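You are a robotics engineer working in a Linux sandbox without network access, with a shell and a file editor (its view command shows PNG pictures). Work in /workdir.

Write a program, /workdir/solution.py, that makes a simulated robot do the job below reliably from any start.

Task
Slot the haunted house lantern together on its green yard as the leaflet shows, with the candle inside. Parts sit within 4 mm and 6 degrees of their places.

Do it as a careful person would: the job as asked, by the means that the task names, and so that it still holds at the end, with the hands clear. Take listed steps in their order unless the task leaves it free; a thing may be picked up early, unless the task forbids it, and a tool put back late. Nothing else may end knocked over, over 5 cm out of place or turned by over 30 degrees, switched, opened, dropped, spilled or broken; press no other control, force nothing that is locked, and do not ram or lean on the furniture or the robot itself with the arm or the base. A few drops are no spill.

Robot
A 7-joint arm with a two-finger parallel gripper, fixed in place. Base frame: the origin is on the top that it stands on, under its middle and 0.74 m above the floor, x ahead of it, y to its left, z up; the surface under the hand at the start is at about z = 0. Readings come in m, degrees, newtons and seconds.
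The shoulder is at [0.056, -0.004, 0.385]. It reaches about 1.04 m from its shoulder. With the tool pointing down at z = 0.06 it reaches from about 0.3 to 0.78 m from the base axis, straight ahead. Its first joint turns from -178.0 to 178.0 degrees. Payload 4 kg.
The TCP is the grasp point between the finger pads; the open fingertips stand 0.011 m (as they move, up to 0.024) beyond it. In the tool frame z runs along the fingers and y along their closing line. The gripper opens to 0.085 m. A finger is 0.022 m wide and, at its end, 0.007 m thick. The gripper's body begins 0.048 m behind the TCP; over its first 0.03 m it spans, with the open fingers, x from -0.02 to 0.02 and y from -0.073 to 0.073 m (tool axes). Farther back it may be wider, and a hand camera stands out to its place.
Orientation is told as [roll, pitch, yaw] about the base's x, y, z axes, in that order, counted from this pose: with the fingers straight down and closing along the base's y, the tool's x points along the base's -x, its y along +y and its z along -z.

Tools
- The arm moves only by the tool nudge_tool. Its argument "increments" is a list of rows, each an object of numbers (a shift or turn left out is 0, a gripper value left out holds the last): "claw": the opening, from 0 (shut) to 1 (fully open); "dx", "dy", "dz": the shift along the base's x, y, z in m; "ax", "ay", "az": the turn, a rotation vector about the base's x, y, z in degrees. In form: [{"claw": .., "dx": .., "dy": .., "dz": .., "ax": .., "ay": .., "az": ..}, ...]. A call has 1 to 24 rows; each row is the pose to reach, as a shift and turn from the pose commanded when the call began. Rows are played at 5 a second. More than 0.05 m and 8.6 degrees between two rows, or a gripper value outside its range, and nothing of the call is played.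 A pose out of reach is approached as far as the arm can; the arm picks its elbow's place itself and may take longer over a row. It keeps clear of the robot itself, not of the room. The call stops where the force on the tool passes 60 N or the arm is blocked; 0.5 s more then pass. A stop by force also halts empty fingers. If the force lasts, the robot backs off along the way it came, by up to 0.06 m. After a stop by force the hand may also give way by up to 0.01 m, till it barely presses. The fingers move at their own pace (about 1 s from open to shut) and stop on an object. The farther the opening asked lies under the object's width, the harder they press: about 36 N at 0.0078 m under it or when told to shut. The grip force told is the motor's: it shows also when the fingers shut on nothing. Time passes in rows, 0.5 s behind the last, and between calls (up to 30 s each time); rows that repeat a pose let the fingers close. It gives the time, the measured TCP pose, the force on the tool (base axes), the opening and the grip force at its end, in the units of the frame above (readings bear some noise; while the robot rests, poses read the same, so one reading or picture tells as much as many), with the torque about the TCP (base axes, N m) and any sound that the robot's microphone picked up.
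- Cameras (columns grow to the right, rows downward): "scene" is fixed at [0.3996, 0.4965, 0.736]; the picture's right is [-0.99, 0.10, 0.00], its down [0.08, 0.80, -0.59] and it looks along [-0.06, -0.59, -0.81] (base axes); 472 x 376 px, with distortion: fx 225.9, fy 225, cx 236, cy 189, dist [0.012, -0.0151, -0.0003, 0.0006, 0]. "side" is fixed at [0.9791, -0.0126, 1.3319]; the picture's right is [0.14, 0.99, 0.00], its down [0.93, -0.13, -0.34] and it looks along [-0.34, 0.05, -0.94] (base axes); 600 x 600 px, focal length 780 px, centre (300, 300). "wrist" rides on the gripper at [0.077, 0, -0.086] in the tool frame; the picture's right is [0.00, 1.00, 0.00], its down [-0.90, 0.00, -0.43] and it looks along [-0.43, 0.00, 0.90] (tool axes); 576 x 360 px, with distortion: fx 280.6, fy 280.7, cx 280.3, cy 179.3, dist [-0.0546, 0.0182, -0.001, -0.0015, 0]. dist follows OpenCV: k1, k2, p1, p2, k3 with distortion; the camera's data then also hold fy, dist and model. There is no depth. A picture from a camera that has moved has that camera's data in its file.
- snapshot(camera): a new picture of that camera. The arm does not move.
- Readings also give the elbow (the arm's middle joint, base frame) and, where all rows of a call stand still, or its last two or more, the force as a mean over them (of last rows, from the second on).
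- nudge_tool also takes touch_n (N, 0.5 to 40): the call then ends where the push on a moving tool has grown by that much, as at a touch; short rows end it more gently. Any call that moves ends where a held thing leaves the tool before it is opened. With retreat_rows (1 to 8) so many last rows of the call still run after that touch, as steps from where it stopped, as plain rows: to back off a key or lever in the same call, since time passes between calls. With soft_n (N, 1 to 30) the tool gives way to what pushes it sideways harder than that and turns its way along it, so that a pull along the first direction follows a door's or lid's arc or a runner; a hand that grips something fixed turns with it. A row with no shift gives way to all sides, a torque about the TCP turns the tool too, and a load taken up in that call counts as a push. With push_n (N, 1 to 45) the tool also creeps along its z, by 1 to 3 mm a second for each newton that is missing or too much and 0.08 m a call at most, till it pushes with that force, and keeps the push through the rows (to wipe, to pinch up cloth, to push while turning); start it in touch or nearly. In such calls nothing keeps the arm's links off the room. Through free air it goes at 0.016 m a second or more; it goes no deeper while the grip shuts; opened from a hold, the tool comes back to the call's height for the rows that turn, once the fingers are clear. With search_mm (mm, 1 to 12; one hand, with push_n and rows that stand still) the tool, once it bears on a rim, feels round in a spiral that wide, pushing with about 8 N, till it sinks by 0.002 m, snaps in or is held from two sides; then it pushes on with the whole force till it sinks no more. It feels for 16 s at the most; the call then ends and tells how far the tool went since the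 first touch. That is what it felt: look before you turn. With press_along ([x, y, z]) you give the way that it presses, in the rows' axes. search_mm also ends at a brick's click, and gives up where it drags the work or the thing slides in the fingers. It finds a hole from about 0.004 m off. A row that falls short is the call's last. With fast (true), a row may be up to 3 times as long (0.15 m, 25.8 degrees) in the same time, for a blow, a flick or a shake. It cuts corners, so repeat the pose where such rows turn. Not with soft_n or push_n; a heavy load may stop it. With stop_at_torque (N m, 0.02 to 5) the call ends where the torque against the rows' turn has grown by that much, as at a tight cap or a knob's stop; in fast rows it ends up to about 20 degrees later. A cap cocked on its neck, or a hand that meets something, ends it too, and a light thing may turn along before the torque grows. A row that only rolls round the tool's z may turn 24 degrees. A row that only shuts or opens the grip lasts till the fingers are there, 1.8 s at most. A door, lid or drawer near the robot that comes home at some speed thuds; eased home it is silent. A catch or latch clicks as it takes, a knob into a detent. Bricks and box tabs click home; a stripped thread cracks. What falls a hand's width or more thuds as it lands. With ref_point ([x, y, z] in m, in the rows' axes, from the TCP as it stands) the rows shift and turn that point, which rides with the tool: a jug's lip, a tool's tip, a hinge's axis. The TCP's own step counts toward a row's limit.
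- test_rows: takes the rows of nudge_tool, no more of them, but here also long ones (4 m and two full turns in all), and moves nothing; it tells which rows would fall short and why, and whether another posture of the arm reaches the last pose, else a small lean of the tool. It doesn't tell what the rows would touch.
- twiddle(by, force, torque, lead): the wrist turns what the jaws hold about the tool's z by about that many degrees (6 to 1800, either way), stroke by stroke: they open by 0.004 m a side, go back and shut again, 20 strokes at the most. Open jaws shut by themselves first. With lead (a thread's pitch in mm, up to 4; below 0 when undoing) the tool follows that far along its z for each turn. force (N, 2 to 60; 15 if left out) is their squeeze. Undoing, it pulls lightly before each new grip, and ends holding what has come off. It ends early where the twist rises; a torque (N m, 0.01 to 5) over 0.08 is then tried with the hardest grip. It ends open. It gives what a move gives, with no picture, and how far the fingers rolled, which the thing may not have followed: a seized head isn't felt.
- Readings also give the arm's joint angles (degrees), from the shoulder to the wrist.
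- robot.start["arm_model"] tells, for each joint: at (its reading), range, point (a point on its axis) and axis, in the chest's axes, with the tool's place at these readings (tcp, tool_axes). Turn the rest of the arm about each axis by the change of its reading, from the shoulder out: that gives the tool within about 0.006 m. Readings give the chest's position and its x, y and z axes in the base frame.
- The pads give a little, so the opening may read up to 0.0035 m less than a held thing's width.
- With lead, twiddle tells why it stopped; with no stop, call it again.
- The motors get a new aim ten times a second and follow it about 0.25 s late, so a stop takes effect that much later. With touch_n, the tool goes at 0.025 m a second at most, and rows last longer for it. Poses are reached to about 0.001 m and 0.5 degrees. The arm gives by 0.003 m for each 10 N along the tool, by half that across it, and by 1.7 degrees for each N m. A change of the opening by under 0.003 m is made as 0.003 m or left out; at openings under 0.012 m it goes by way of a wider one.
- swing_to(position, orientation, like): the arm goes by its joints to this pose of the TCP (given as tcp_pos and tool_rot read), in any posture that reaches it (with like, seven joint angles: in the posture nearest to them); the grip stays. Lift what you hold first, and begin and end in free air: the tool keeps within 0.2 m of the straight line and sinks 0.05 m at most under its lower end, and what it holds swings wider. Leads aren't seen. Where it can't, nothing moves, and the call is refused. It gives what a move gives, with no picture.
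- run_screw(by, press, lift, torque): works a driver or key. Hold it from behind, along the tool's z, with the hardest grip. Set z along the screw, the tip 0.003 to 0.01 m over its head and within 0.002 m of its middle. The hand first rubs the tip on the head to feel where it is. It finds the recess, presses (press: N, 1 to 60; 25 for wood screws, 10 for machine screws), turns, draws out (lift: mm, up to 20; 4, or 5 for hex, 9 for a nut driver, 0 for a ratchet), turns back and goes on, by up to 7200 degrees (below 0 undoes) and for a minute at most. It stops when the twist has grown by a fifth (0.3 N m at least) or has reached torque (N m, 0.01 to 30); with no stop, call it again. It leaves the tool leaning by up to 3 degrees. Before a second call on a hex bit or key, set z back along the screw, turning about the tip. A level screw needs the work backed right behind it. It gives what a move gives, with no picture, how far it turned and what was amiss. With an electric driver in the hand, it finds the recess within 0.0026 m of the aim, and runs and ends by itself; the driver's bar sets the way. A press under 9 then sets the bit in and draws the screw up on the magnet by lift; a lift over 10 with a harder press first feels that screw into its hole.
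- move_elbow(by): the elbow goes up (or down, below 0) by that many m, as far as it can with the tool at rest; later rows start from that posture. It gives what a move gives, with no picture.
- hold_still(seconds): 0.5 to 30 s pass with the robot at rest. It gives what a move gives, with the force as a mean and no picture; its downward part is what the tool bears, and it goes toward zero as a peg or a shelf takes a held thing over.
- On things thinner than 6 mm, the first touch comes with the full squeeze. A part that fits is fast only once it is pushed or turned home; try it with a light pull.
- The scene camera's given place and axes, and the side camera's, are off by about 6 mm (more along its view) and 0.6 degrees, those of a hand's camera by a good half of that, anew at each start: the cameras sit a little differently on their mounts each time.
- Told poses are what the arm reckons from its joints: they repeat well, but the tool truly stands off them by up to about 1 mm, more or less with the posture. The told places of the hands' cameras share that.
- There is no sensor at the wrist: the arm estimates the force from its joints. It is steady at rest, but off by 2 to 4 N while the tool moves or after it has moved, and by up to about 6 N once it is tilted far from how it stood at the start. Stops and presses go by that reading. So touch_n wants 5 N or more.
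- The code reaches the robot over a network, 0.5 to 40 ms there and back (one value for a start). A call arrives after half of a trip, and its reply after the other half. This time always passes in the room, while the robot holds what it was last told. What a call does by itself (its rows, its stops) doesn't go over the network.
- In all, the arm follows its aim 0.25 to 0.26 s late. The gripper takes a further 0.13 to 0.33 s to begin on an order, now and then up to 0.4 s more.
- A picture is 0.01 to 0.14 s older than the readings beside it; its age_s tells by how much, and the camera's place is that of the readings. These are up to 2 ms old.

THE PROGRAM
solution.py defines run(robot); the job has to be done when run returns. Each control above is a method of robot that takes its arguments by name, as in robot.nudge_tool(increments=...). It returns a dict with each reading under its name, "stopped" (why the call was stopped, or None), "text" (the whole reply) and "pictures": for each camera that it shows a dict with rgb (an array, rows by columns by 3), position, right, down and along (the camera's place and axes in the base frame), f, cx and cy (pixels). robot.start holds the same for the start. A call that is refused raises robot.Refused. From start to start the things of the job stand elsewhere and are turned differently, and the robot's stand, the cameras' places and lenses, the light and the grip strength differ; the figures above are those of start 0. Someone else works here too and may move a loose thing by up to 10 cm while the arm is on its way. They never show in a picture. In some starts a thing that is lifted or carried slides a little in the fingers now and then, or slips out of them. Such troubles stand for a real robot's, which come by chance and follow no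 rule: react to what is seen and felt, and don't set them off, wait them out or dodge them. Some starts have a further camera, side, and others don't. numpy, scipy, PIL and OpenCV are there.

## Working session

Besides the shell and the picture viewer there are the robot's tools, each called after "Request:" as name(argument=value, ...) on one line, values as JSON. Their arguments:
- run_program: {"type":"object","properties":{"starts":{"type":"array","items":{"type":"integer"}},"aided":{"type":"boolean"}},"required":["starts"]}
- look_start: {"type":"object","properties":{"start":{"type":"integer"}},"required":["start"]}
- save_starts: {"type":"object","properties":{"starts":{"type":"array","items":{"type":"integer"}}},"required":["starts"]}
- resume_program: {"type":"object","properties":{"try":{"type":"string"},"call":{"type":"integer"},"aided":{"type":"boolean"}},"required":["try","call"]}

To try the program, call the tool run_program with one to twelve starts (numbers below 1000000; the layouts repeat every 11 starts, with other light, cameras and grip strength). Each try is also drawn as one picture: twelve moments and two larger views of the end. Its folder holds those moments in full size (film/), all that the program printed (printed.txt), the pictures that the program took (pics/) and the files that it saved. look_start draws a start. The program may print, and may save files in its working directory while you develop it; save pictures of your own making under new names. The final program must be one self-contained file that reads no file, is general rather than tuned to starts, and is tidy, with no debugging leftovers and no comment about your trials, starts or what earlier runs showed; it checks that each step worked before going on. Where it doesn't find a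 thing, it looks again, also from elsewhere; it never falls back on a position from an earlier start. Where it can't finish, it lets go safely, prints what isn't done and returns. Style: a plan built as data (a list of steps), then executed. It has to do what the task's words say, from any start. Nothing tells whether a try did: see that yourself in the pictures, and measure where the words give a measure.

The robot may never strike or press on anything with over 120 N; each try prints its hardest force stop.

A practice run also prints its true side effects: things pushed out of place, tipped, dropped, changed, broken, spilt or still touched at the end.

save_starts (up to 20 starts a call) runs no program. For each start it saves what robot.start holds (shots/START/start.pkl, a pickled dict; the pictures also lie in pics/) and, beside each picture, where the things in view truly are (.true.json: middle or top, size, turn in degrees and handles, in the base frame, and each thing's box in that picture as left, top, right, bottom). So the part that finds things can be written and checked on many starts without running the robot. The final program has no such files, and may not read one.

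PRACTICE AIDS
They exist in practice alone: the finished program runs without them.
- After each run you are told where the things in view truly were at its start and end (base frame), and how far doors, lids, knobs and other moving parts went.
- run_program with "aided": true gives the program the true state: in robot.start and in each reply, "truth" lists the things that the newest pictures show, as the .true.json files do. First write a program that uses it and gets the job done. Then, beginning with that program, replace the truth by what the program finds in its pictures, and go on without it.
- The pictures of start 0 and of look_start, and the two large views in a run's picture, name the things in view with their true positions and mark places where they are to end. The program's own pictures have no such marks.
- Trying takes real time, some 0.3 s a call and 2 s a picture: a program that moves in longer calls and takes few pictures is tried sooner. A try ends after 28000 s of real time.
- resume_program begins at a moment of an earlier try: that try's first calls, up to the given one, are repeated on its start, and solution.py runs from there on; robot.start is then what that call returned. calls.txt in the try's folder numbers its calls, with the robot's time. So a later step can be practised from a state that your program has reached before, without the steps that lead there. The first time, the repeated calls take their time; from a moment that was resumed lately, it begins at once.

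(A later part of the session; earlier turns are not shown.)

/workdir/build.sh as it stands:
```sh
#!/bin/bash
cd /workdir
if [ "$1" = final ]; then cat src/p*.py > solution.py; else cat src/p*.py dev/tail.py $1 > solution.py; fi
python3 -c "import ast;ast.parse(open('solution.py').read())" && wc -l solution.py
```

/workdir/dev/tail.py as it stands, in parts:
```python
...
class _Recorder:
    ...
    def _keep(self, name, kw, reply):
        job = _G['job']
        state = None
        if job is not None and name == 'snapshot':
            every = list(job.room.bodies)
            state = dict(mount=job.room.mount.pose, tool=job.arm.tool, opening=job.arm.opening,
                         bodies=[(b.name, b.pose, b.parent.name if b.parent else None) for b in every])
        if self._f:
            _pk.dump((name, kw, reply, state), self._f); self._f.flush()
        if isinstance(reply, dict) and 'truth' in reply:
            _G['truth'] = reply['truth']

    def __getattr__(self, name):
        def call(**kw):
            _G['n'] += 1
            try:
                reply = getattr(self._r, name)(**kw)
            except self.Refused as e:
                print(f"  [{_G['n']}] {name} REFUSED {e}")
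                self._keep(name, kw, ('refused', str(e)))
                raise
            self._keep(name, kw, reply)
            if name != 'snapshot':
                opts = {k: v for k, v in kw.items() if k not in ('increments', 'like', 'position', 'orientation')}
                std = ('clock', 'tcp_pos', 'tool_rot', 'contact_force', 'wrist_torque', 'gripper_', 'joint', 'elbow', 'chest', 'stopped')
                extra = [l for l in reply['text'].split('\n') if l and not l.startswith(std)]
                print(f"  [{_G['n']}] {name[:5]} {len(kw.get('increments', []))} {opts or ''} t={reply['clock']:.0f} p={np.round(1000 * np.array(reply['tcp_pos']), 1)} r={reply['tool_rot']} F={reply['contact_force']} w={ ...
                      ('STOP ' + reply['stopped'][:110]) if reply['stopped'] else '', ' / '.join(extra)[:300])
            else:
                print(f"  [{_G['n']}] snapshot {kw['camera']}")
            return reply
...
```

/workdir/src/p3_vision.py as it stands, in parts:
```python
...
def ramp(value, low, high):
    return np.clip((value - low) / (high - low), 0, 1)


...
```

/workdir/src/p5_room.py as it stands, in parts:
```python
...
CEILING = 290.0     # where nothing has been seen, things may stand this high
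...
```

View /workdir/runs/006_start1/film.png

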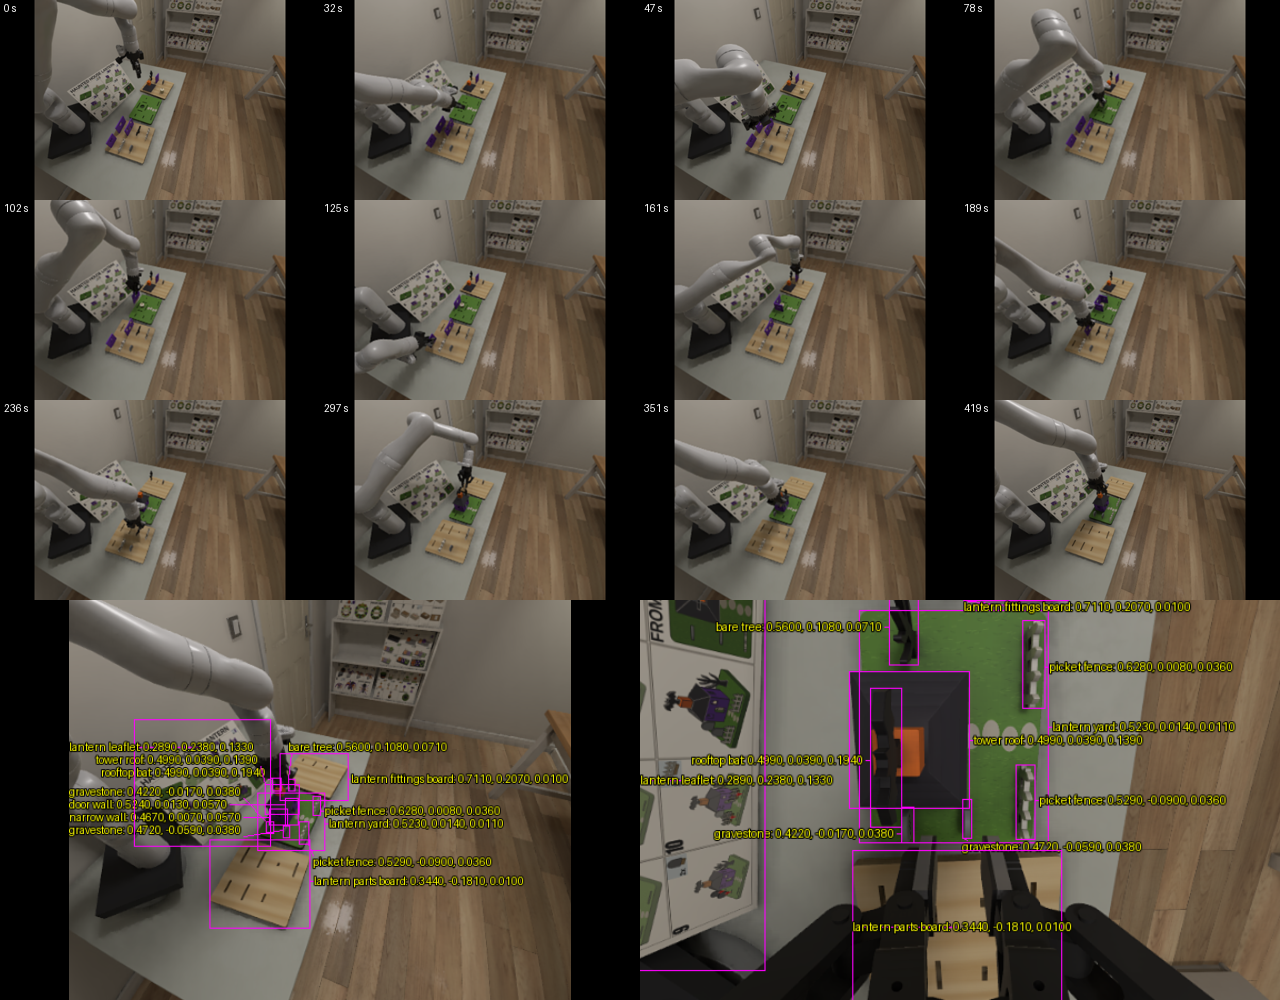

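```bash
cd /workdir; ls -la runs/006_start1; grep -v snapshot runs/006_start1/printed.txt | cut -c1-260 | head -110
```

```text
total 1340
drwxr-xr-x 4 agent agent    4096 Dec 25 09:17 .
drwxr-xr-x 7 agent agent    4096 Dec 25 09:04 ..
-rw-r--r-- 1 agent agent    5089 Jan  1  1970 calls.txt
drwxr-xr-x 2 agent agent    4096 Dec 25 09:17 film
-rw-r--r-- 1 agent agent 1247012 Jan  1  1970 film.png
drwxr-xr-x 2 agent agent    4096 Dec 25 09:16 pics
-rw-r--r-- 1 agent agent   35862 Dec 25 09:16 printed.txt
-rw-r--r-- 1 agent agent   58644 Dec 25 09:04 solution.py
  [1] nudge 2  t=1 p=[513.6  76.  331.5] r=[0.0, -0.1, 0.0] F=[-0.3, 0.4, -0.5] w=85.3 q=[-26  37 -61  88  34  74 141]  mean force: [-0.36, 0.34, -0.36]
  [2] swing 0  t=16 p=[513.7  76.1 331.8] r=[0.1, 0.0, 49.7] F=[-2.2, -1.3, -0.1] w=85.3 q=[  10   24    2   90   -1   66 -139]  
solution.py:777: RuntimeWarning: overflow encountered in multiply
  away = cv2.distanceTransform((self.seen == 0).astype(np.uint8), cv2.DIST_L2, 5) * self.CELL
  [5] nudge 4  t=17 p=[488.9  97.8 384.6] r=[-0.1, 9.9, 49.6] F=[-0.8, -2.1, -0.4] w=85.3 q=[  17   25    1   79    5   84 -148]  
  [7] nudge 7  t=21 p=[539.6  44.5 306.4] r=[0.0, 10.0, 49.6] F=[-1.5, -1.5, -0.1] w=85.3 q=[  11   34    3   80    5   74 -141]  
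recognise yard True [525.4  19.9  10.4  45. ] back=1.00 TRUE-est [-5.8 -2.5 11.7] yaw -0.0 tilt 0 cpu=0.3
  [9] nudge 6  t=23 p=[553.2  45.5 214.8] r=[0.0, 10.0, 42.1] F=[-0.8, -2.2, 0.4] w=85.3 q=[  11   42    4   83    4   64 -147]  
  [11] nudge 19  t=27 p=[549.9 -10.8 176.5] r=[-0.3, -19.9, 132.0] F=[-1.2, -1.6, -1.2] w=85.3 q=[-25  54 -31  78  11  68 -51]  
  [13] nudge 20  t=32 p=[447.1 -59.4 188.4] r=[0.1, 29.8, -137.8] F=[0.6, -4.0, -1.7] w=85.3 q=[-72  48 -62 129  54  17  17]  
  [15] nudge 19  t=37 p=[543.7  -1.7 151.4] r=[-0.3, 0.1, -48.0] F=[-1.9, -2.0, 0.5] w=85.3 q=[-36  65 -70  96  66  70  81]  
calibrate True mount [ 82.03  -4.44 -92.35 -20.19 -19.7   87.73] yard [523.78  14.74  21.28  -0.    -0.    45.65] TRUE-est [-1.1  0.   0.7] yaw -0.7 tilt 0
  [19] nudge 15  t=41 p=[ 404.5 -149.4  373.2] r=[0.2, 10.1, -47.8] F=[0.4, -2.8, -0.9] w=85.3 q=[-72  51 -94  90  41  96 110]  
  [21] nudge 8  t=47 p=[ 359.9 -216.1  301.6] r=[0.0, 9.8, -78.1] F=[-0.9, -1.3, -1.0] w=85.3 q=[-87  52 -88 101  43  82  92]  
recognise parts board True [ 345.3 -181.1   20.    48.7] back=0.85 TRUE-est [-0.7  1.   0. ] yaw -0.7 tilt 0 cpu=0.5
  [25] nudge 18  t=52 p=[671.4 129.2 373.5] r=[-0.1, 9.8, -78.1] F=[-0.4, -1.7, 1.1] w=85.3 q=[ -9  59 -68  38  44  99  73]  
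  [27] nudge 5  t=57 p=[719.5 174.2 300.1] r=[0.0, 9.8, -78.0] F=[-0.3, 0.3, -0.3] w=85.3 q=[  1  68 -63  25  47  97  77]  
recognise fittings board True [712.4 207.5  20.   40.1] back=0.85 TRUE-est [-1.4  0.5 -0. ] yaw -1.1 tilt 0 cpu=0.3
  [29] nudge 1  t=58 p=[719.6 174.  300.5] r=[0.0, 9.8, -78.0] F=[-0.3, 0.0, -0.2] w=64.5 q=[  1  68 -63  25  47  97  77]  mean force: [-0.36, 0.14, -0.32]
== candle 0,35 hold [  0.    -0.    24.61   0.    -0.   150.  ] turn 0 cpu=3.3
  [30] nudge 18  t=66 p=[717.9 114.8 128.6] r=[0.0, 0.2, -170.2] F=[-0.6, -1.2, 1.4] w=64.5 q=[ -5  72 -46  48  46  73 -20]  
recognise fittings board True [710.5 206.8  20.   39.8] back=0.81 TRUE-est [ 0.5 -0.2  0. ] yaw -0.8 tilt 0 cpu=0.3
recognise candle True [715.7 114.2  32.   41.6] back=0.71 TRUE-est [ 0.  -0.3 -0. ] yaw -2.6 tilt 0 cpu=0.1
  [32] nudge 17 {'touch_n': 9} t=70 p=[716.1 114.2  56.4] r=[0.0, 0.2, -168.7] F=[-1.1, -2.2, -0.2] w=64.5 q=[ -4  77 -43  50  47  67 -19]  
recognise fittings board True [710.8 207.4  20.   39.5] back=0.77 TRUE-est [-0.1 -0.4 -0. ] yaw -0.5 tilt 0 cpu=0.4
recognise candle True [715.6 114.7  32.   43.3] back=0.58 TRUE-est [-0.2 -0.8 -0. ] yaw -4.3 tilt 0 cpu=0.8
  [34] nudge 2  t=72 p=[716.  114.3  56.3] r=[0.0, 0.2, -167.0] F=[-0.1, -2.8, 0.7] w=64.5 q=[ -5  77 -44  50  48  67 -18]  
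  [35] nudge 1  t=74 p=[715.7 114.5  56.7] r=[0.0, 0.1, -167.0] F=[-1.3, -1.9, 0.4] w=36.0 q=[ -4  77 -44  50  48  67 -18]  mean force: [-0.68, -2.37, 0.62]
  [36] nudge 5  t=75 p=[715.6 114.7  77.1] r=[0.0, 0.2, -167.0] F=[-0.7, -1.6, -0.5] w=36.0 q=[ -5  75 -45  50  47  68 -18]  
  [37] nudge 10  t=78 p=[499.2  39.3  76.3] r=[-0.1, 0.2, -164.6] F=[0.9, -2.2, -1.2] w=36.0 q=[-22  56 -41 107  58  40 -40]  
recognise yard True [523.9  14.8  21.3  45.7] back=0.97 TRUE-est [-1.2  0.1  0.7] yaw -0.7 tilt 0 cpu=0.4
held candle shift [ 0.27 -0.43  0.97  0.07  0.13  0.  ] back=0.66 TRUE-est [ 0.1 -0.4 -0.6] yaw -3.7 tilt 0
  [39] nudge 5 {'touch_n': 9} t=80 p=[498.1  39.4  63.9] r=[-0.1, 0.2, -164.6] F=[-2.5, -1.4, 0.3] w=36.0 q=[-21  58 -40 107  59  39 -41]  
recognise yard True [523.8  14.6  21.3  45.7] back=0.92 TRUE-est [-1.   0.2  0.7] yaw -0.7 tilt 0 cpu=0.3
held candle shift [ 0.22 -0.41  0.89  0.11  0.06  0.  ] back=0.67 TRUE-est [-0.6  0.2 -1.1] yaw -3.7 tilt 0
  [41] nudge 2  t=81 p=[498.4  39.3  62.3] r=[-0.1, 0.2, -164.6] F=[0.0, -2.2, -1.0] w=36.0 q=[-21  58 -40 107  60  38 -41]  
  [42] nudge 9 {'touch_n': 12} t=84 p=[498.2  39.6  45.3] r=[-0.1, 0.2, -164.6] F=[0.0, -3.0, 0.3] w=36.0 q=[-19  59 -38 107  61  36 -42] STOP stopped in row 9: the force on the tool changed by as much as was asked; the commanded pose now lies on the ro 
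  [43] nudge 1  t=85 p=[498.4  39.2  45.3] r=[-0.1, 0.2, -164.6] F=[0.0, -3.4, 0.1] w=50.5 q=[-19  59 -38 107  61  36 -42]  mean force: [0.06, -3.2, 0.41]
  [44] nudge 6  t=86 p=[498.7  38.8 117.3] r=[-0.1, 0.2, -164.6] F=[-1.6, -3.0, -0.8] w=50.5 q=[-24  52 -45 107  53  45 -36]  
  [45] nudge 1  t=88 p=[498.7  38.9 117.3] r=[-0.1, 0.2, -164.6] F=[-1.7, -2.9, -0.7] w=34.5 q=[-24  52 -45 107  53  45 -36]  mean force: [-1.7, -2.89, -0.59]
== round-window wall 0,71 hold [  0.86  -0.    79.87  15.69  -0.   179.32] turn 0 cpu=0.3
  [46] nudge 10  t=91 p=[308.9 -75.7 154.7] r=[0.1, -10.0, -131.3] F=[-1.9, -1.4, 0.6] w=34.5 q=[-46  40 -54 134  60  46  -7]  
recognise parts board True [ 345.6 -180.    20.    48.7] back=0.84 TRUE-est [-1.8  0.6  0. ] yaw -0.7 tilt 0 cpu=0.6
  [48] nudge 13 {'touch_n': 9} t=94 p=[309.6 -74.5  99.4] r=[0.0, -10.0, -131.3] F=[-1.6, -3.0, 0.2] w=34.5 q=[-39  49 -45 136  75  42 -20]  
recognise parts board True [ 345.2 -179.9   20.    48.8] back=0.76 TRUE-est [-1.7  0.2  0. ] yaw -0.8 tilt 0 cpu=0.5
  [50] nudge 2  t=96 p=[309.  -74.5  99.5] r=[0.0, -10.0, -131.3] F=[-0.4, -3.0, -0.5] w=34.5 q=[-39  48 -45 136  75  42 -20]  
  [51] nudge 1  t=98 p=[309.  -74.5  99.5] r=[0.0, -10.0, -131.3] F=[0.3, -3.7, -0.5] w=6.0 q=[-39  48 -45 136  75  42 -20]  mean force: [-0.08, -3.32, -0.32]
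  [52] nudge 5  t=99 p=[309.  -74.1 122.6] r=[0.0, -10.0, -131.3] F=[-1.0, -1.0, -1.7] w=6.0 q=[-41  45 -48 135  68  43 -14]  
  [53] nudge 10  t=102 p=[473.8  64.8 181.9] r=[0.0, -9.9, -134.2] F=[-1.5, -1.9, 0.3] w=6.0 q=[-20  51 -54 100  47  66  -8]  
recognise yard True [524.2  15.3  21.3  45.6] back=0.85 TRUE-est [-1.8 -0.1  0.7] yaw -0.6 tilt 0 cpu=0.3
held round-window wall shift [-0.52 -0.39 -0.68 -0.2   0.07  0.51] back=1.00 TRUE-est [0.1 0.3 0.3] yaw -0.3 tilt 0
  [55] nudge 14 {'touch_n': 9} t=106 p=[474.4  65.9 123.3] r=[0.0, -9.9, -134.7] F=[-1.2, -1.6, -0.4] w=6.0 q=[-17  56 -50 102  53  60 -12]  
recognise yard True [523.9  15.1  21.3  45.6] back=0.85 TRUE-est [-1.4 -0.1  0.7] yaw -0.6 tilt 0 cpu=0.4
held round-window wall shift [-0.4  -0.2  -0.6  -0.06  0.03  0.47] back=1.00 TRUE-est [ 0.3 -0.2  0.8] yaw -0.8 tilt 0
  [57] nudge 2  t=107 p=[474.4  65.9 122.4] r=[0.0, -9.9, -134.7] F=[-2.1, -1.9, -0.8] w=6.0 q=[-17  56 -50 102  53  60 -12]  
  [58] nudge 10 {'touch_n': 12} t=110 p=[473.7  65.8 101.7] r=[0.0, -10.0, -134.7] F=[-0.4, -1.3, 0.6] w=6.0 q=[-16  58 -48 102  55  58 -14] STOP stopped in row 10: the force on the tool changed by as much as was asked; the commanded pose now lies on the r 
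  [59] nudge 1  t=111 p=[473.7  65.8 101.6] r=[0.0, -10.0, -134.7] F=[-0.3, -1.3, 0.2] w=20.0 q=[-16  58 -48 102  55  58 -14]  mean force: [-0.39, -1.29, 0.22]
  [60] nudge 5  t=112 p=[474.1  65.4 156.9] r=[0.0, -10.0, -134.7] F=[-0.8, -3.6, -0.4] w=20.0 q=[-18  52 -52 101  49  63  -9]  
  [61] nudge 1  t=113 p=[474.1  65.5 156.8] r=[0.0, -10.0, -134.7] F=[-0.5, -3.6, -0.4] w=34.0 q=[-18  52 -52 101  49  63  -9]  mean force: [-0.7, -3.66, -0.31]
== narrow wall -45,35 hold [ -2.47   0.    79.28   0.   -30.     0.  ] turn 0 cpu=0.4
  [62] nudge 20  t=118 p=[317.2 -82.4 155.3] r=[0.0, -22.7, 111.4] F=[-1.2, -1.3, -2.0] w=34.0 q=[-60  42 -39 122  14  41 -55]  
  [63] nudge 13  t=121 p=[ 230.6 -163.7  153.9] r=[0.2, -29.7, 48.9] F=[-0.3, -2.0, -0.7] w=34.0 q=[-103   41  -36  135   -6   26  -55]  
recognise parts board True [ 344.8 -179.8   20.    48.8] back=0.83 TRUE-est [-1.5 -0.2  0. ] yaw -0.8 tilt 0 cpu=0.5
  [65] nudge 13 {'touch_n': 9} t=125 p=[ 230.5 -163.5   99.1] r=[-0.3, -30.3, 49.1] F=[0.3, -1.8, -0.1] w=34.0 q=[-100   51  -31  136   -4   15  -52]  
recognise parts board True [ 345.3 -179.3   20.    48.6] back=0.65 TRUE-est [-2.1 -0.2  0. ] yaw -0.6 tilt 0 cpu=0.5
  [67] nudge 2  t=127 p=[ 230.8 -162.5   99. ] r=[0.3, -30.2, 48.3] F=[0.2, -0.4, 0.1] w=34.0 q=[-99  51 -31 136  -5  15 -52]  
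  [68] nudge 1  t=128 p=[ 230.8 -162.6   99. ] r=[0.3, -30.2, 48.3] F=[-0.1, -0.4, 0.3] w=6.0 q=[-99  51 -31 136  -5  15 -52]  mean force: [0.08, -0.33, 0.32]
  [69] nudge 5  t=130 p=[ 230.9 -163.   121.9] r=[0.3, -30.1, 48.3] F=[0.0, -2.0, -3.2] w=6.0 q=[-100   47  -33  136   -6   19  -53]  
  [70] nudge 19  t=134 p=[472.3   2.6 217.8] r=[0.0, -30.2, 135.6] F=[-0.2, -2.3, -1.5] w=6.0 q=[-36  53 -46  85  14  76 -53]  
recognise yard True [523.9  16.2  21.3  45.9] back=0.86 TRUE-est [-2.2 -0.9  0.7] yaw -0.9 tilt 0 cpu=0.4
held narrow wall shift [-0.49 -0.09 -0.36 -0.08 -0.32  0.26] back=0.94 TRUE-est [-0.7  0.7  0.6] yaw -0.9 tilt 0
  [72] nudge 20 {'touch_n': 9} t=139 p=[471.6   4.4 127.2] r=[-0.2, -29.8, 135.7] F=[-0.2, -1.6, -1.0] w=6.0 q=[-35  62 -42  88  19  66 -53]  
  [73] nudge 2 {'touch_n': 9} t=140 p=[471.4   4.5 123.1] r=[-0.2, -29.7, 135.6] F=[0.5, -2.5, -1.6] w=6.0 q=[-34  62 -42  88  19  65 -53]  
recognise yard True [523.3  15.8  21.3  45.8] back=0.82 TRUE-est [-1.5 -1.   0.7] yaw -0.8 tilt 0 cpu=0.4
held narrow wall shift [-0.44 -0.37 -0.45 -0.33 -0.3   0.27] back=0.91 TRUE-est [-0.9  0.2  0.4] yaw -0.8 tilt 1
  [75] nudge 2  t=142 p=[468.1   6.2 120.5] r=[0.5, -30.1, 135.3] F=[0.0, -0.5, -2.4] w=6.0 q=[-34  62 -42  88  19  65 -54]  
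  [76] nudge 10 {'touch_n': 12} t=144 p=[469.    6.7 101. ] r=[0.5, -30.1, 135.3] F=[-1.5, -2.2, -1.0] w=6.0 q=[-33  64 -41  88  19  63 -53] STOP stopped in row 10: the force on the tool changed by as much as was asked; the commanded pose now lies on the r 
  [77] nudge 1  t=145 p=[469.    6.7 100.9] r=[0.5, -30.1, 135.3] F=[-1.3, -2.1, -1.6] w=20.0 q=[-33  64 -41  88  19  63 -53]  mean force: [-1.3, -2.18, -1.53]
  [78] nudge 5  t=147 p=[468.7   7.  156.2] r=[0.5, -30.1, 135.3] F=[-1.7, -1.2, -1.8] w=20.0 q=[-34  58 -42  87  16  68 -53]  
  [79] nudge 1  t=148 p=[468.7   7.  156.2] r=[0.5, -30.1, 135.3] F=[-1.9, -1.3, -1.7] w=34.0 q=[-34  58 -42  87  16  68 -53]  mean force: [-1.8, -1.11, -1.73]
== narrow wall 45,35 hold [ -0.86   0.    79.87 -15.69   0.   179.32] turn -180 cpu=0.2
  [80] nudge 19  t=152 p=[736.3 268.7 155.2] r=[0.0, 10.1, -140.5] F=[0.8, -1.2, -0.6] w=34.0 q=[  6  72 -49  44  47  68   1]  
recognise fittings board True [712.1 207.4  20.   39.8] back=0.80 TRUE-est [-1.1  0.4 -0. ] yaw -0.8 tilt 0 cpu=0.5
  [82] nudge 13 {'touch_n': 9} t=156 p=[737.  267.9  99.5] r=[0.0, 10.0, -140.5] F=[1.4, -2.3, 0.2] w=34.0 q=[  6  76 -49  45  50  64   0]  
recognise fittings board True [712.5 207.6  20.   40.1] back=0.80 TRUE-est [-1.5  0.5 -0. ] yaw -1.1 tilt 0 cpu=0.5
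  [84] nudge 2  t=158 p=[737.1 268.   99.8] r=[0.0, 10.1, -140.0] F=[0.0, -2.4, -0.4] w=34.0 q=[  6  76 -49  45  50  64   0]  
  [85] nudge 1  t=159 p=[737.1 268.   99.7] r=[0.0, 10.0, -140.0] F=[-0.2, -2.5, -0.4] w=6.0 q=[  6  76 -49  45  50  64   0]  mean force: [-0.07, -2.5, -0.34]
  [86] nudge 5  t=161 p=[737.3 268.3 122.8] r=[0.0, 10.0, -140.0] F=[-0.6, -2.4, -0.4] w=6.0 q=[  6  75 -49  44  49  66   1]  
  [87] nudge 18  t=165 p=[531.4  70.6 219.1] r=[0.3, 10.0, 135.8] F=[0.6, 1.2, -0.3] w=6.0 q=[ -7  36 -32 101  37  49 -89]  
recognise yard True [523.3  14.9  21.3  45.2] back=0.84 TRUE-est [-0.8 -0.4  0.7] yaw -0.2 tilt 0 cpu=0.5
held narrow wall shift [-0.27 -0.3  -0.26 -0.17  0.13  0.48] back=1.00 TRUE-est [ 0.2 -0.3  0.9] yaw -0.2 tilt 0
  [89] nudge 20 {'touch_n': 9} t=170 p=[531.8  70.  127.3] r=[-0.1, 9.9, 134.9] F=[-1.1, -1.2, 0.4] w=6.0 q=[ -2  45 -24 106  46  36 -98]  
  [90] nudge 2 {'touch_n': 9} t=171 p=[532.   69.8 123.1] r=[-0.1, 9.9, 134.9] F=[-1.1, -1.1, 1.6] w=6.0 q=[ -1  45 -23 106  46  35 -99]  
recognise yard True [523.5  14.2  21.3  45.8] back=0.75 TRUE-est [-0.5  0.2  0.7] yaw -0.8 tilt 0 cpu=0.5
held narrow wall shift [-0.29 -0.42 -0.21 -0.2   0.19  0.69] back=0.99 TRUE-est [ 0.7 -0.4 -0.2] yaw -0.6 tilt 0
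  [92] nudge 2  t=173 p=[529.1  72.2 121.7] r=[-0.1, 9.9, 134.8] F=[-0.3, -2.9, 1.2] w=6.0 q=[ -1  45 -23 106  46  35 -99]  
  [93] nudge 10 {'touch_n': 12} t=175 p=[529.5  72.4 101.5] r=[-0.2, 10.3, 135.3] F=[-2.9, -2.5, 10.9] w=6.0 q=[   1   47  -20  107   48   32 -102]  
  [94] nudge 1  t=177 p=[529.1  72.3 101.5] r=[-0.2, 10.3, 135.3] F=[-1.2, -2.1, 1.5] w=20.0 q=[   1   47  -20  107   48   31 -102]  mean force: [-1.23, -2.28, 1.72]
  [95] nudge 5  t=178 p=[528.6  71.9 150.9] r=[-0.2, 10.3, 135.3] F=[-0.9, -2.1, -0.4] w=20.0 q=[ -2  42 -24 106  43  38 -96]  
  [96] nudge 1  t=179 p=[528.7  72.  150.9] r=[-0.2, 10.3, 135.3] F=[-0.8, -2.1, -0.4] w=34.0 q=[ -2  42 -24 106  43  38 -96]  mean force: [-0.57, -2.15, -0.44]
== door wall 0,-1 hold [  0.    -0.    79.95   0.    -0.   180.  ] turn 0 cpu=0.1
  [97] nudge 18  t=184 p=[ 357.  -117.6  151.4] r=[-0.1, 0.0, -131.6] F=[0.4, -1.0, -1.7] w=34.0 q=[-61  44 -56 128  60  42  10]  
recognise parts board True [ 345.7 -181.3   20.    48.9] back=0.85 TRUE-est [-0.8  1.5  0. ] yaw -0.9 tilt 0 cpu=0.5
  [99] nudge 13 {'touch_n': 9} t=187 p=[ 356.7 -118.9   97.4] r=[-0.2, 0.0, -131.1] F=[0.0, -0.7, 1.2] w=34.0 q=[-54  50 -46 130  73  35   0]  
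recognise parts board True [ 345.1 -181.    20.    48.9] back=0.78 TRUE-est [-0.7  0.8  0. ] yaw -0.9 tilt 0 cpu=0.5
  [101] nudge 2  t=189 p=[ 356.  -118.7   97.7] r=[-0.1, 0.0, -131.1] F=[0.6, -0.4, 0.9] w=34.0 q=[-54  49 -46 130  73  35  -1]  
  [102] nudge 1  t=190 p=[ 356.1 -118.7   97.7] r=[-0.1, -0.1, -131.1] F=[0.9, -0.5, 0.7] w=6.0 q=[-54  49 -46 130  73  35  -1]  mean force: [0.7, -0.47, 0.87]
  [103] nudge 5  t=192 p=[ 356.5 -118.3  121.1] r=[-0.1, -0.1, -131.1] F=[-1.3, -2.8, -0.6] w=6.0 q=[-57  47 -50 129  67  38   4]  
  [104] nudge 11  t=194 p=[526.5  10.1 216.4] r=[0.2, 0.0, -134.4] F=[-0.2, -1.8, 0.4] w=6.0 q=[-32  48 -58  97  46  62   5]  
recognise yard True [523.9  14.2  21.3  45.7] back=0.85 TRUE-est [-0.7  0.5  0.7] yaw -0.7 tilt 0 cpu=0.6
```

```bash
cd /workdir; ls runs/006_start1/pics | head -8; du -sh runs/006_start1/pics; head -12 runs/006_start1/calls.txt; grep -E "STOP|==|search|held (roof|bat|tree|grave)" runs/006_start1/printed.txt | tail -32 | cut -c1-330
python3 - <<'E'
s=open('dev/tail.py').read()
s=s.replace("_pk.dump((name, kw, reply, state), self._f); self._f.flush()",
"""slim = reply
            if isinstance(reply, dict) and reply.get('pictures'):
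                slim = dict(reply, pictures={c: {k: v for k, v in p.items() if k != 'rgb'} for c, p in reply['pictures'].items()})
            _pk.dump((name, kw, slim, state), self._f); self._f.flush()""")
s=s.replace("'chest', 'stopped')","'chest', 'stopped', 'mean force')")
open('dev/tail.py','w').write(s)
s=open('src/p5_room.py').read()
s=s.replace("cv2.DIST_L2, 5) * self.CELL\n        self.unseen = CEILING * ramp(away, 45, 135)","cv2.DIST_L2, 5)\n        self.unseen = CEILING * ramp(away, 45 / self.CELL, 135 / self.CELL)")
open('src/p5_room.py','w').write(s)
E
./build.sh
```

```text
000_scene.json
000_scene.png
000_side.json
000_side.png
000_wrist.json
000_wrist.png
004_scene.json
004_scene.png
21M	runs/006_start1/pics
1 1.0 s nudge_tool
2 15.7 s swing_to
3 15.7 s snapshot
4 15.8 s snapshot
5 17.4 s nudge_tool
6 17.5 s snapshot
7 20.6 s nudge_tool
8 20.6 s snapshot
9 22.8 s nudge_tool
10 22.8 s snapshot
11 27.4 s nudge_tool
12 27.4 s snapshot
  away = cv2.distanceTransform((self.seen == 0).astype(np.uint8), cv2.DIST_L2, 5) * self.CELL
== candle 0,35 hold [  0.    -0.    24.61   0.    -0.   150.  ] turn 0 cpu=3.3
  [42] nudge 9 {'touch_n': 12} t=84 p=[498.2  39.6  45.3] r=[-0.1, 0.2, -164.6] F=[0.0, -3.0, 0.3] w=36.0 q=[-19  59 -38 107  61  36 -42] STOP stopped in row 9: the force on the tool changed by as much as was asked; the commanded pose now lies on the ro 
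== round-window wall 0,71 hold [  0.86  -0.    79.87  15.69  -0.   179.32] turn 0 cpu=0.3
  [58] nudge 10 {'touch_n': 12} t=110 p=[473.7  65.8 101.7] r=[0.0, -10.0, -134.7] F=[-0.4, -1.3, 0.6] w=6.0 q=[-16  58 -48 102  55  58 -14] STOP stopped in row 10: the force on the tool changed by as much as was asked; the commanded pose now lies on the r 
== narrow wall -45,35 hold [ -2.47   0.    79.28   0.   -30.     0.  ] turn 0 cpu=0.4
  [76] nudge 10 {'touch_n': 12} t=144 p=[469.    6.7 101. ] r=[0.5, -30.1, 135.3] F=[-1.5, -2.2, -1.0] w=6.0 q=[-33  64 -41  88  19  63 -53] STOP stopped in row 10: the force on the tool changed by as much as was asked; the commanded pose now lies on the r 
== narrow wall 45,35 hold [ -0.86   0.    79.87 -15.69   0.   179.32] turn -180 cpu=0.2
== door wall 0,-1 hold [  0.    -0.    79.95   0.    -0.   180.  ] turn 0 cpu=0.1
  [110] nudge 10 {'touch_n': 12} t=205 p=[524.   13.2  99.6] r=[-0.2, 0.0, -134.9] F=[-0.8, -1.5, 1.8] w=6.0 q=[-27  58 -48 102  56  48  -3] STOP stopped in row 10: the force on the tool changed by as much as was asked; the commanded pose now lies on the r 
== roof 0,35 hold [  0.    -0.    67.36   0.    -0.   180.  ] turn 0 cpu=0.2
held roof shift [-0.17 -0.27 -0.88 -0.1  -0.4   1.23] back=0.77 TRUE-est [0.1 0.6 1.6] yaw -0.4 tilt 0
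held roof shift [-0.23 -0.31 -0.89 -0.12 -0.36  1.43] back=0.75 TRUE-est [ 0.6 -0.1  1.6] yaw -0.9 tilt 0
== bat 0,0 hold [  0.    -0.    34.95   0.    -0.   180.  ] turn 0 cpu=0.1
held bat shift [-0.07 -0.18 -1.64 -0.06 -0.64  0.35] back=0.62 TRUE-est [ 0.  -0.4  1.9] yaw 0.1 tilt 0
held bat shift [ 0.03 -0.27 -1.54 -0.06 -0.71  0.54] back=0.61 TRUE-est [ 0.3 -0.2  1.9] yaw -0.1 tilt 1
== tree 92,40 hold [ -2.47   0.    89.28 -46.59   0.   173.87] turn -180 cpu=0.6
held tree shift [-0.36 -0.12 -0.08  0.    0.36  0.12] back=0.45 TRUE-est [0.3 0.5 0.1] yaw 0.2 tilt 0
held tree shift [-1.25 -0.09 -0.19  0.15  1.11  0.33] back=0.46 TRUE-est [0.8 0.3 0.2] yaw -0.6 tilt 0
== gravestone -94,50 hold [ -0.86   0.    34.87   0.   -10.     0.  ] turn 0 cpu=0.3
held gravestone shift [ 0.42  0.02  0.06  0.02 -0.49  0.03] back=1.00 TRUE-est [-0.4  0.2 -0.2] yaw -0.3 tilt 0
held gravestone shift [ 0.82  0.14 -0.43  0.08  0.15  0.08] back=1.00 TRUE-est [-0.6 -0.6  0.3] yaw -0.3 tilt 1
  [178] nudge 10 {'touch_n': 12} t=326 p=[420.8 -17.9  55.1] r=[-0.1, -10.0, 45.6] F=[-0.3, -2.7, 1.6] w=6.0 q=[ -19   48  -12  129   -8   -2 -115] STOP stopped in row 10: the force on the tool changed by as much as was asked; the commanded pose now lies on the r 
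== gravestone -88,-15 hold [ -1.69   0.    34.65 -31.26   0.   177.27] turn 0 cpu=0.3
held gravestone shift [-0.1   0.06 -0.68 -0.05 -0.2   0.01] back=0.80 TRUE-est [-0.3 -0.7  1.2] yaw 0.2 tilt 0
held gravestone shift [ 0.09  0.06 -0.83 -0.04 -0.98  0.02] back=0.60 TRUE-est [-0.4 -0.6  1.2] yaw 0.6 tilt 0
  [197] nudge 10 {'touch_n': 12} t=362 p=[471.6 -58.9  56.6] r=[-0.1, 18.8, -134.3] F=[-1.1, -1.3, 0.2] w=6.0 q=[-40  53 -26 121  60   4  11] STOP stopped in row 10: the force on the tool changed by as much as was asked; the commanded pose now lies on the r 
== fence -70,-78 hold [  0.    -0.    32.95   0.    -0.   180.  ] turn 0 cpu=0.1
  [213] nudge 10 {'touch_n': 12} t=386 p=[529.4 -90.1  54.9] r=[-0.2, -0.1, -134.7] F=[-1.9, -2.3, 1.6] w=6.0 q=[-34  60 -38  99  54  41  12] STOP stopped in row 10: the force on the tool changed by as much as was asked; the commanded pose now lies on the r 
== fence 70,-78 hold [  0.    -0.    32.95   0.    -0.   180.  ] turn 0 cpu=0.1
1206 solution.py
```

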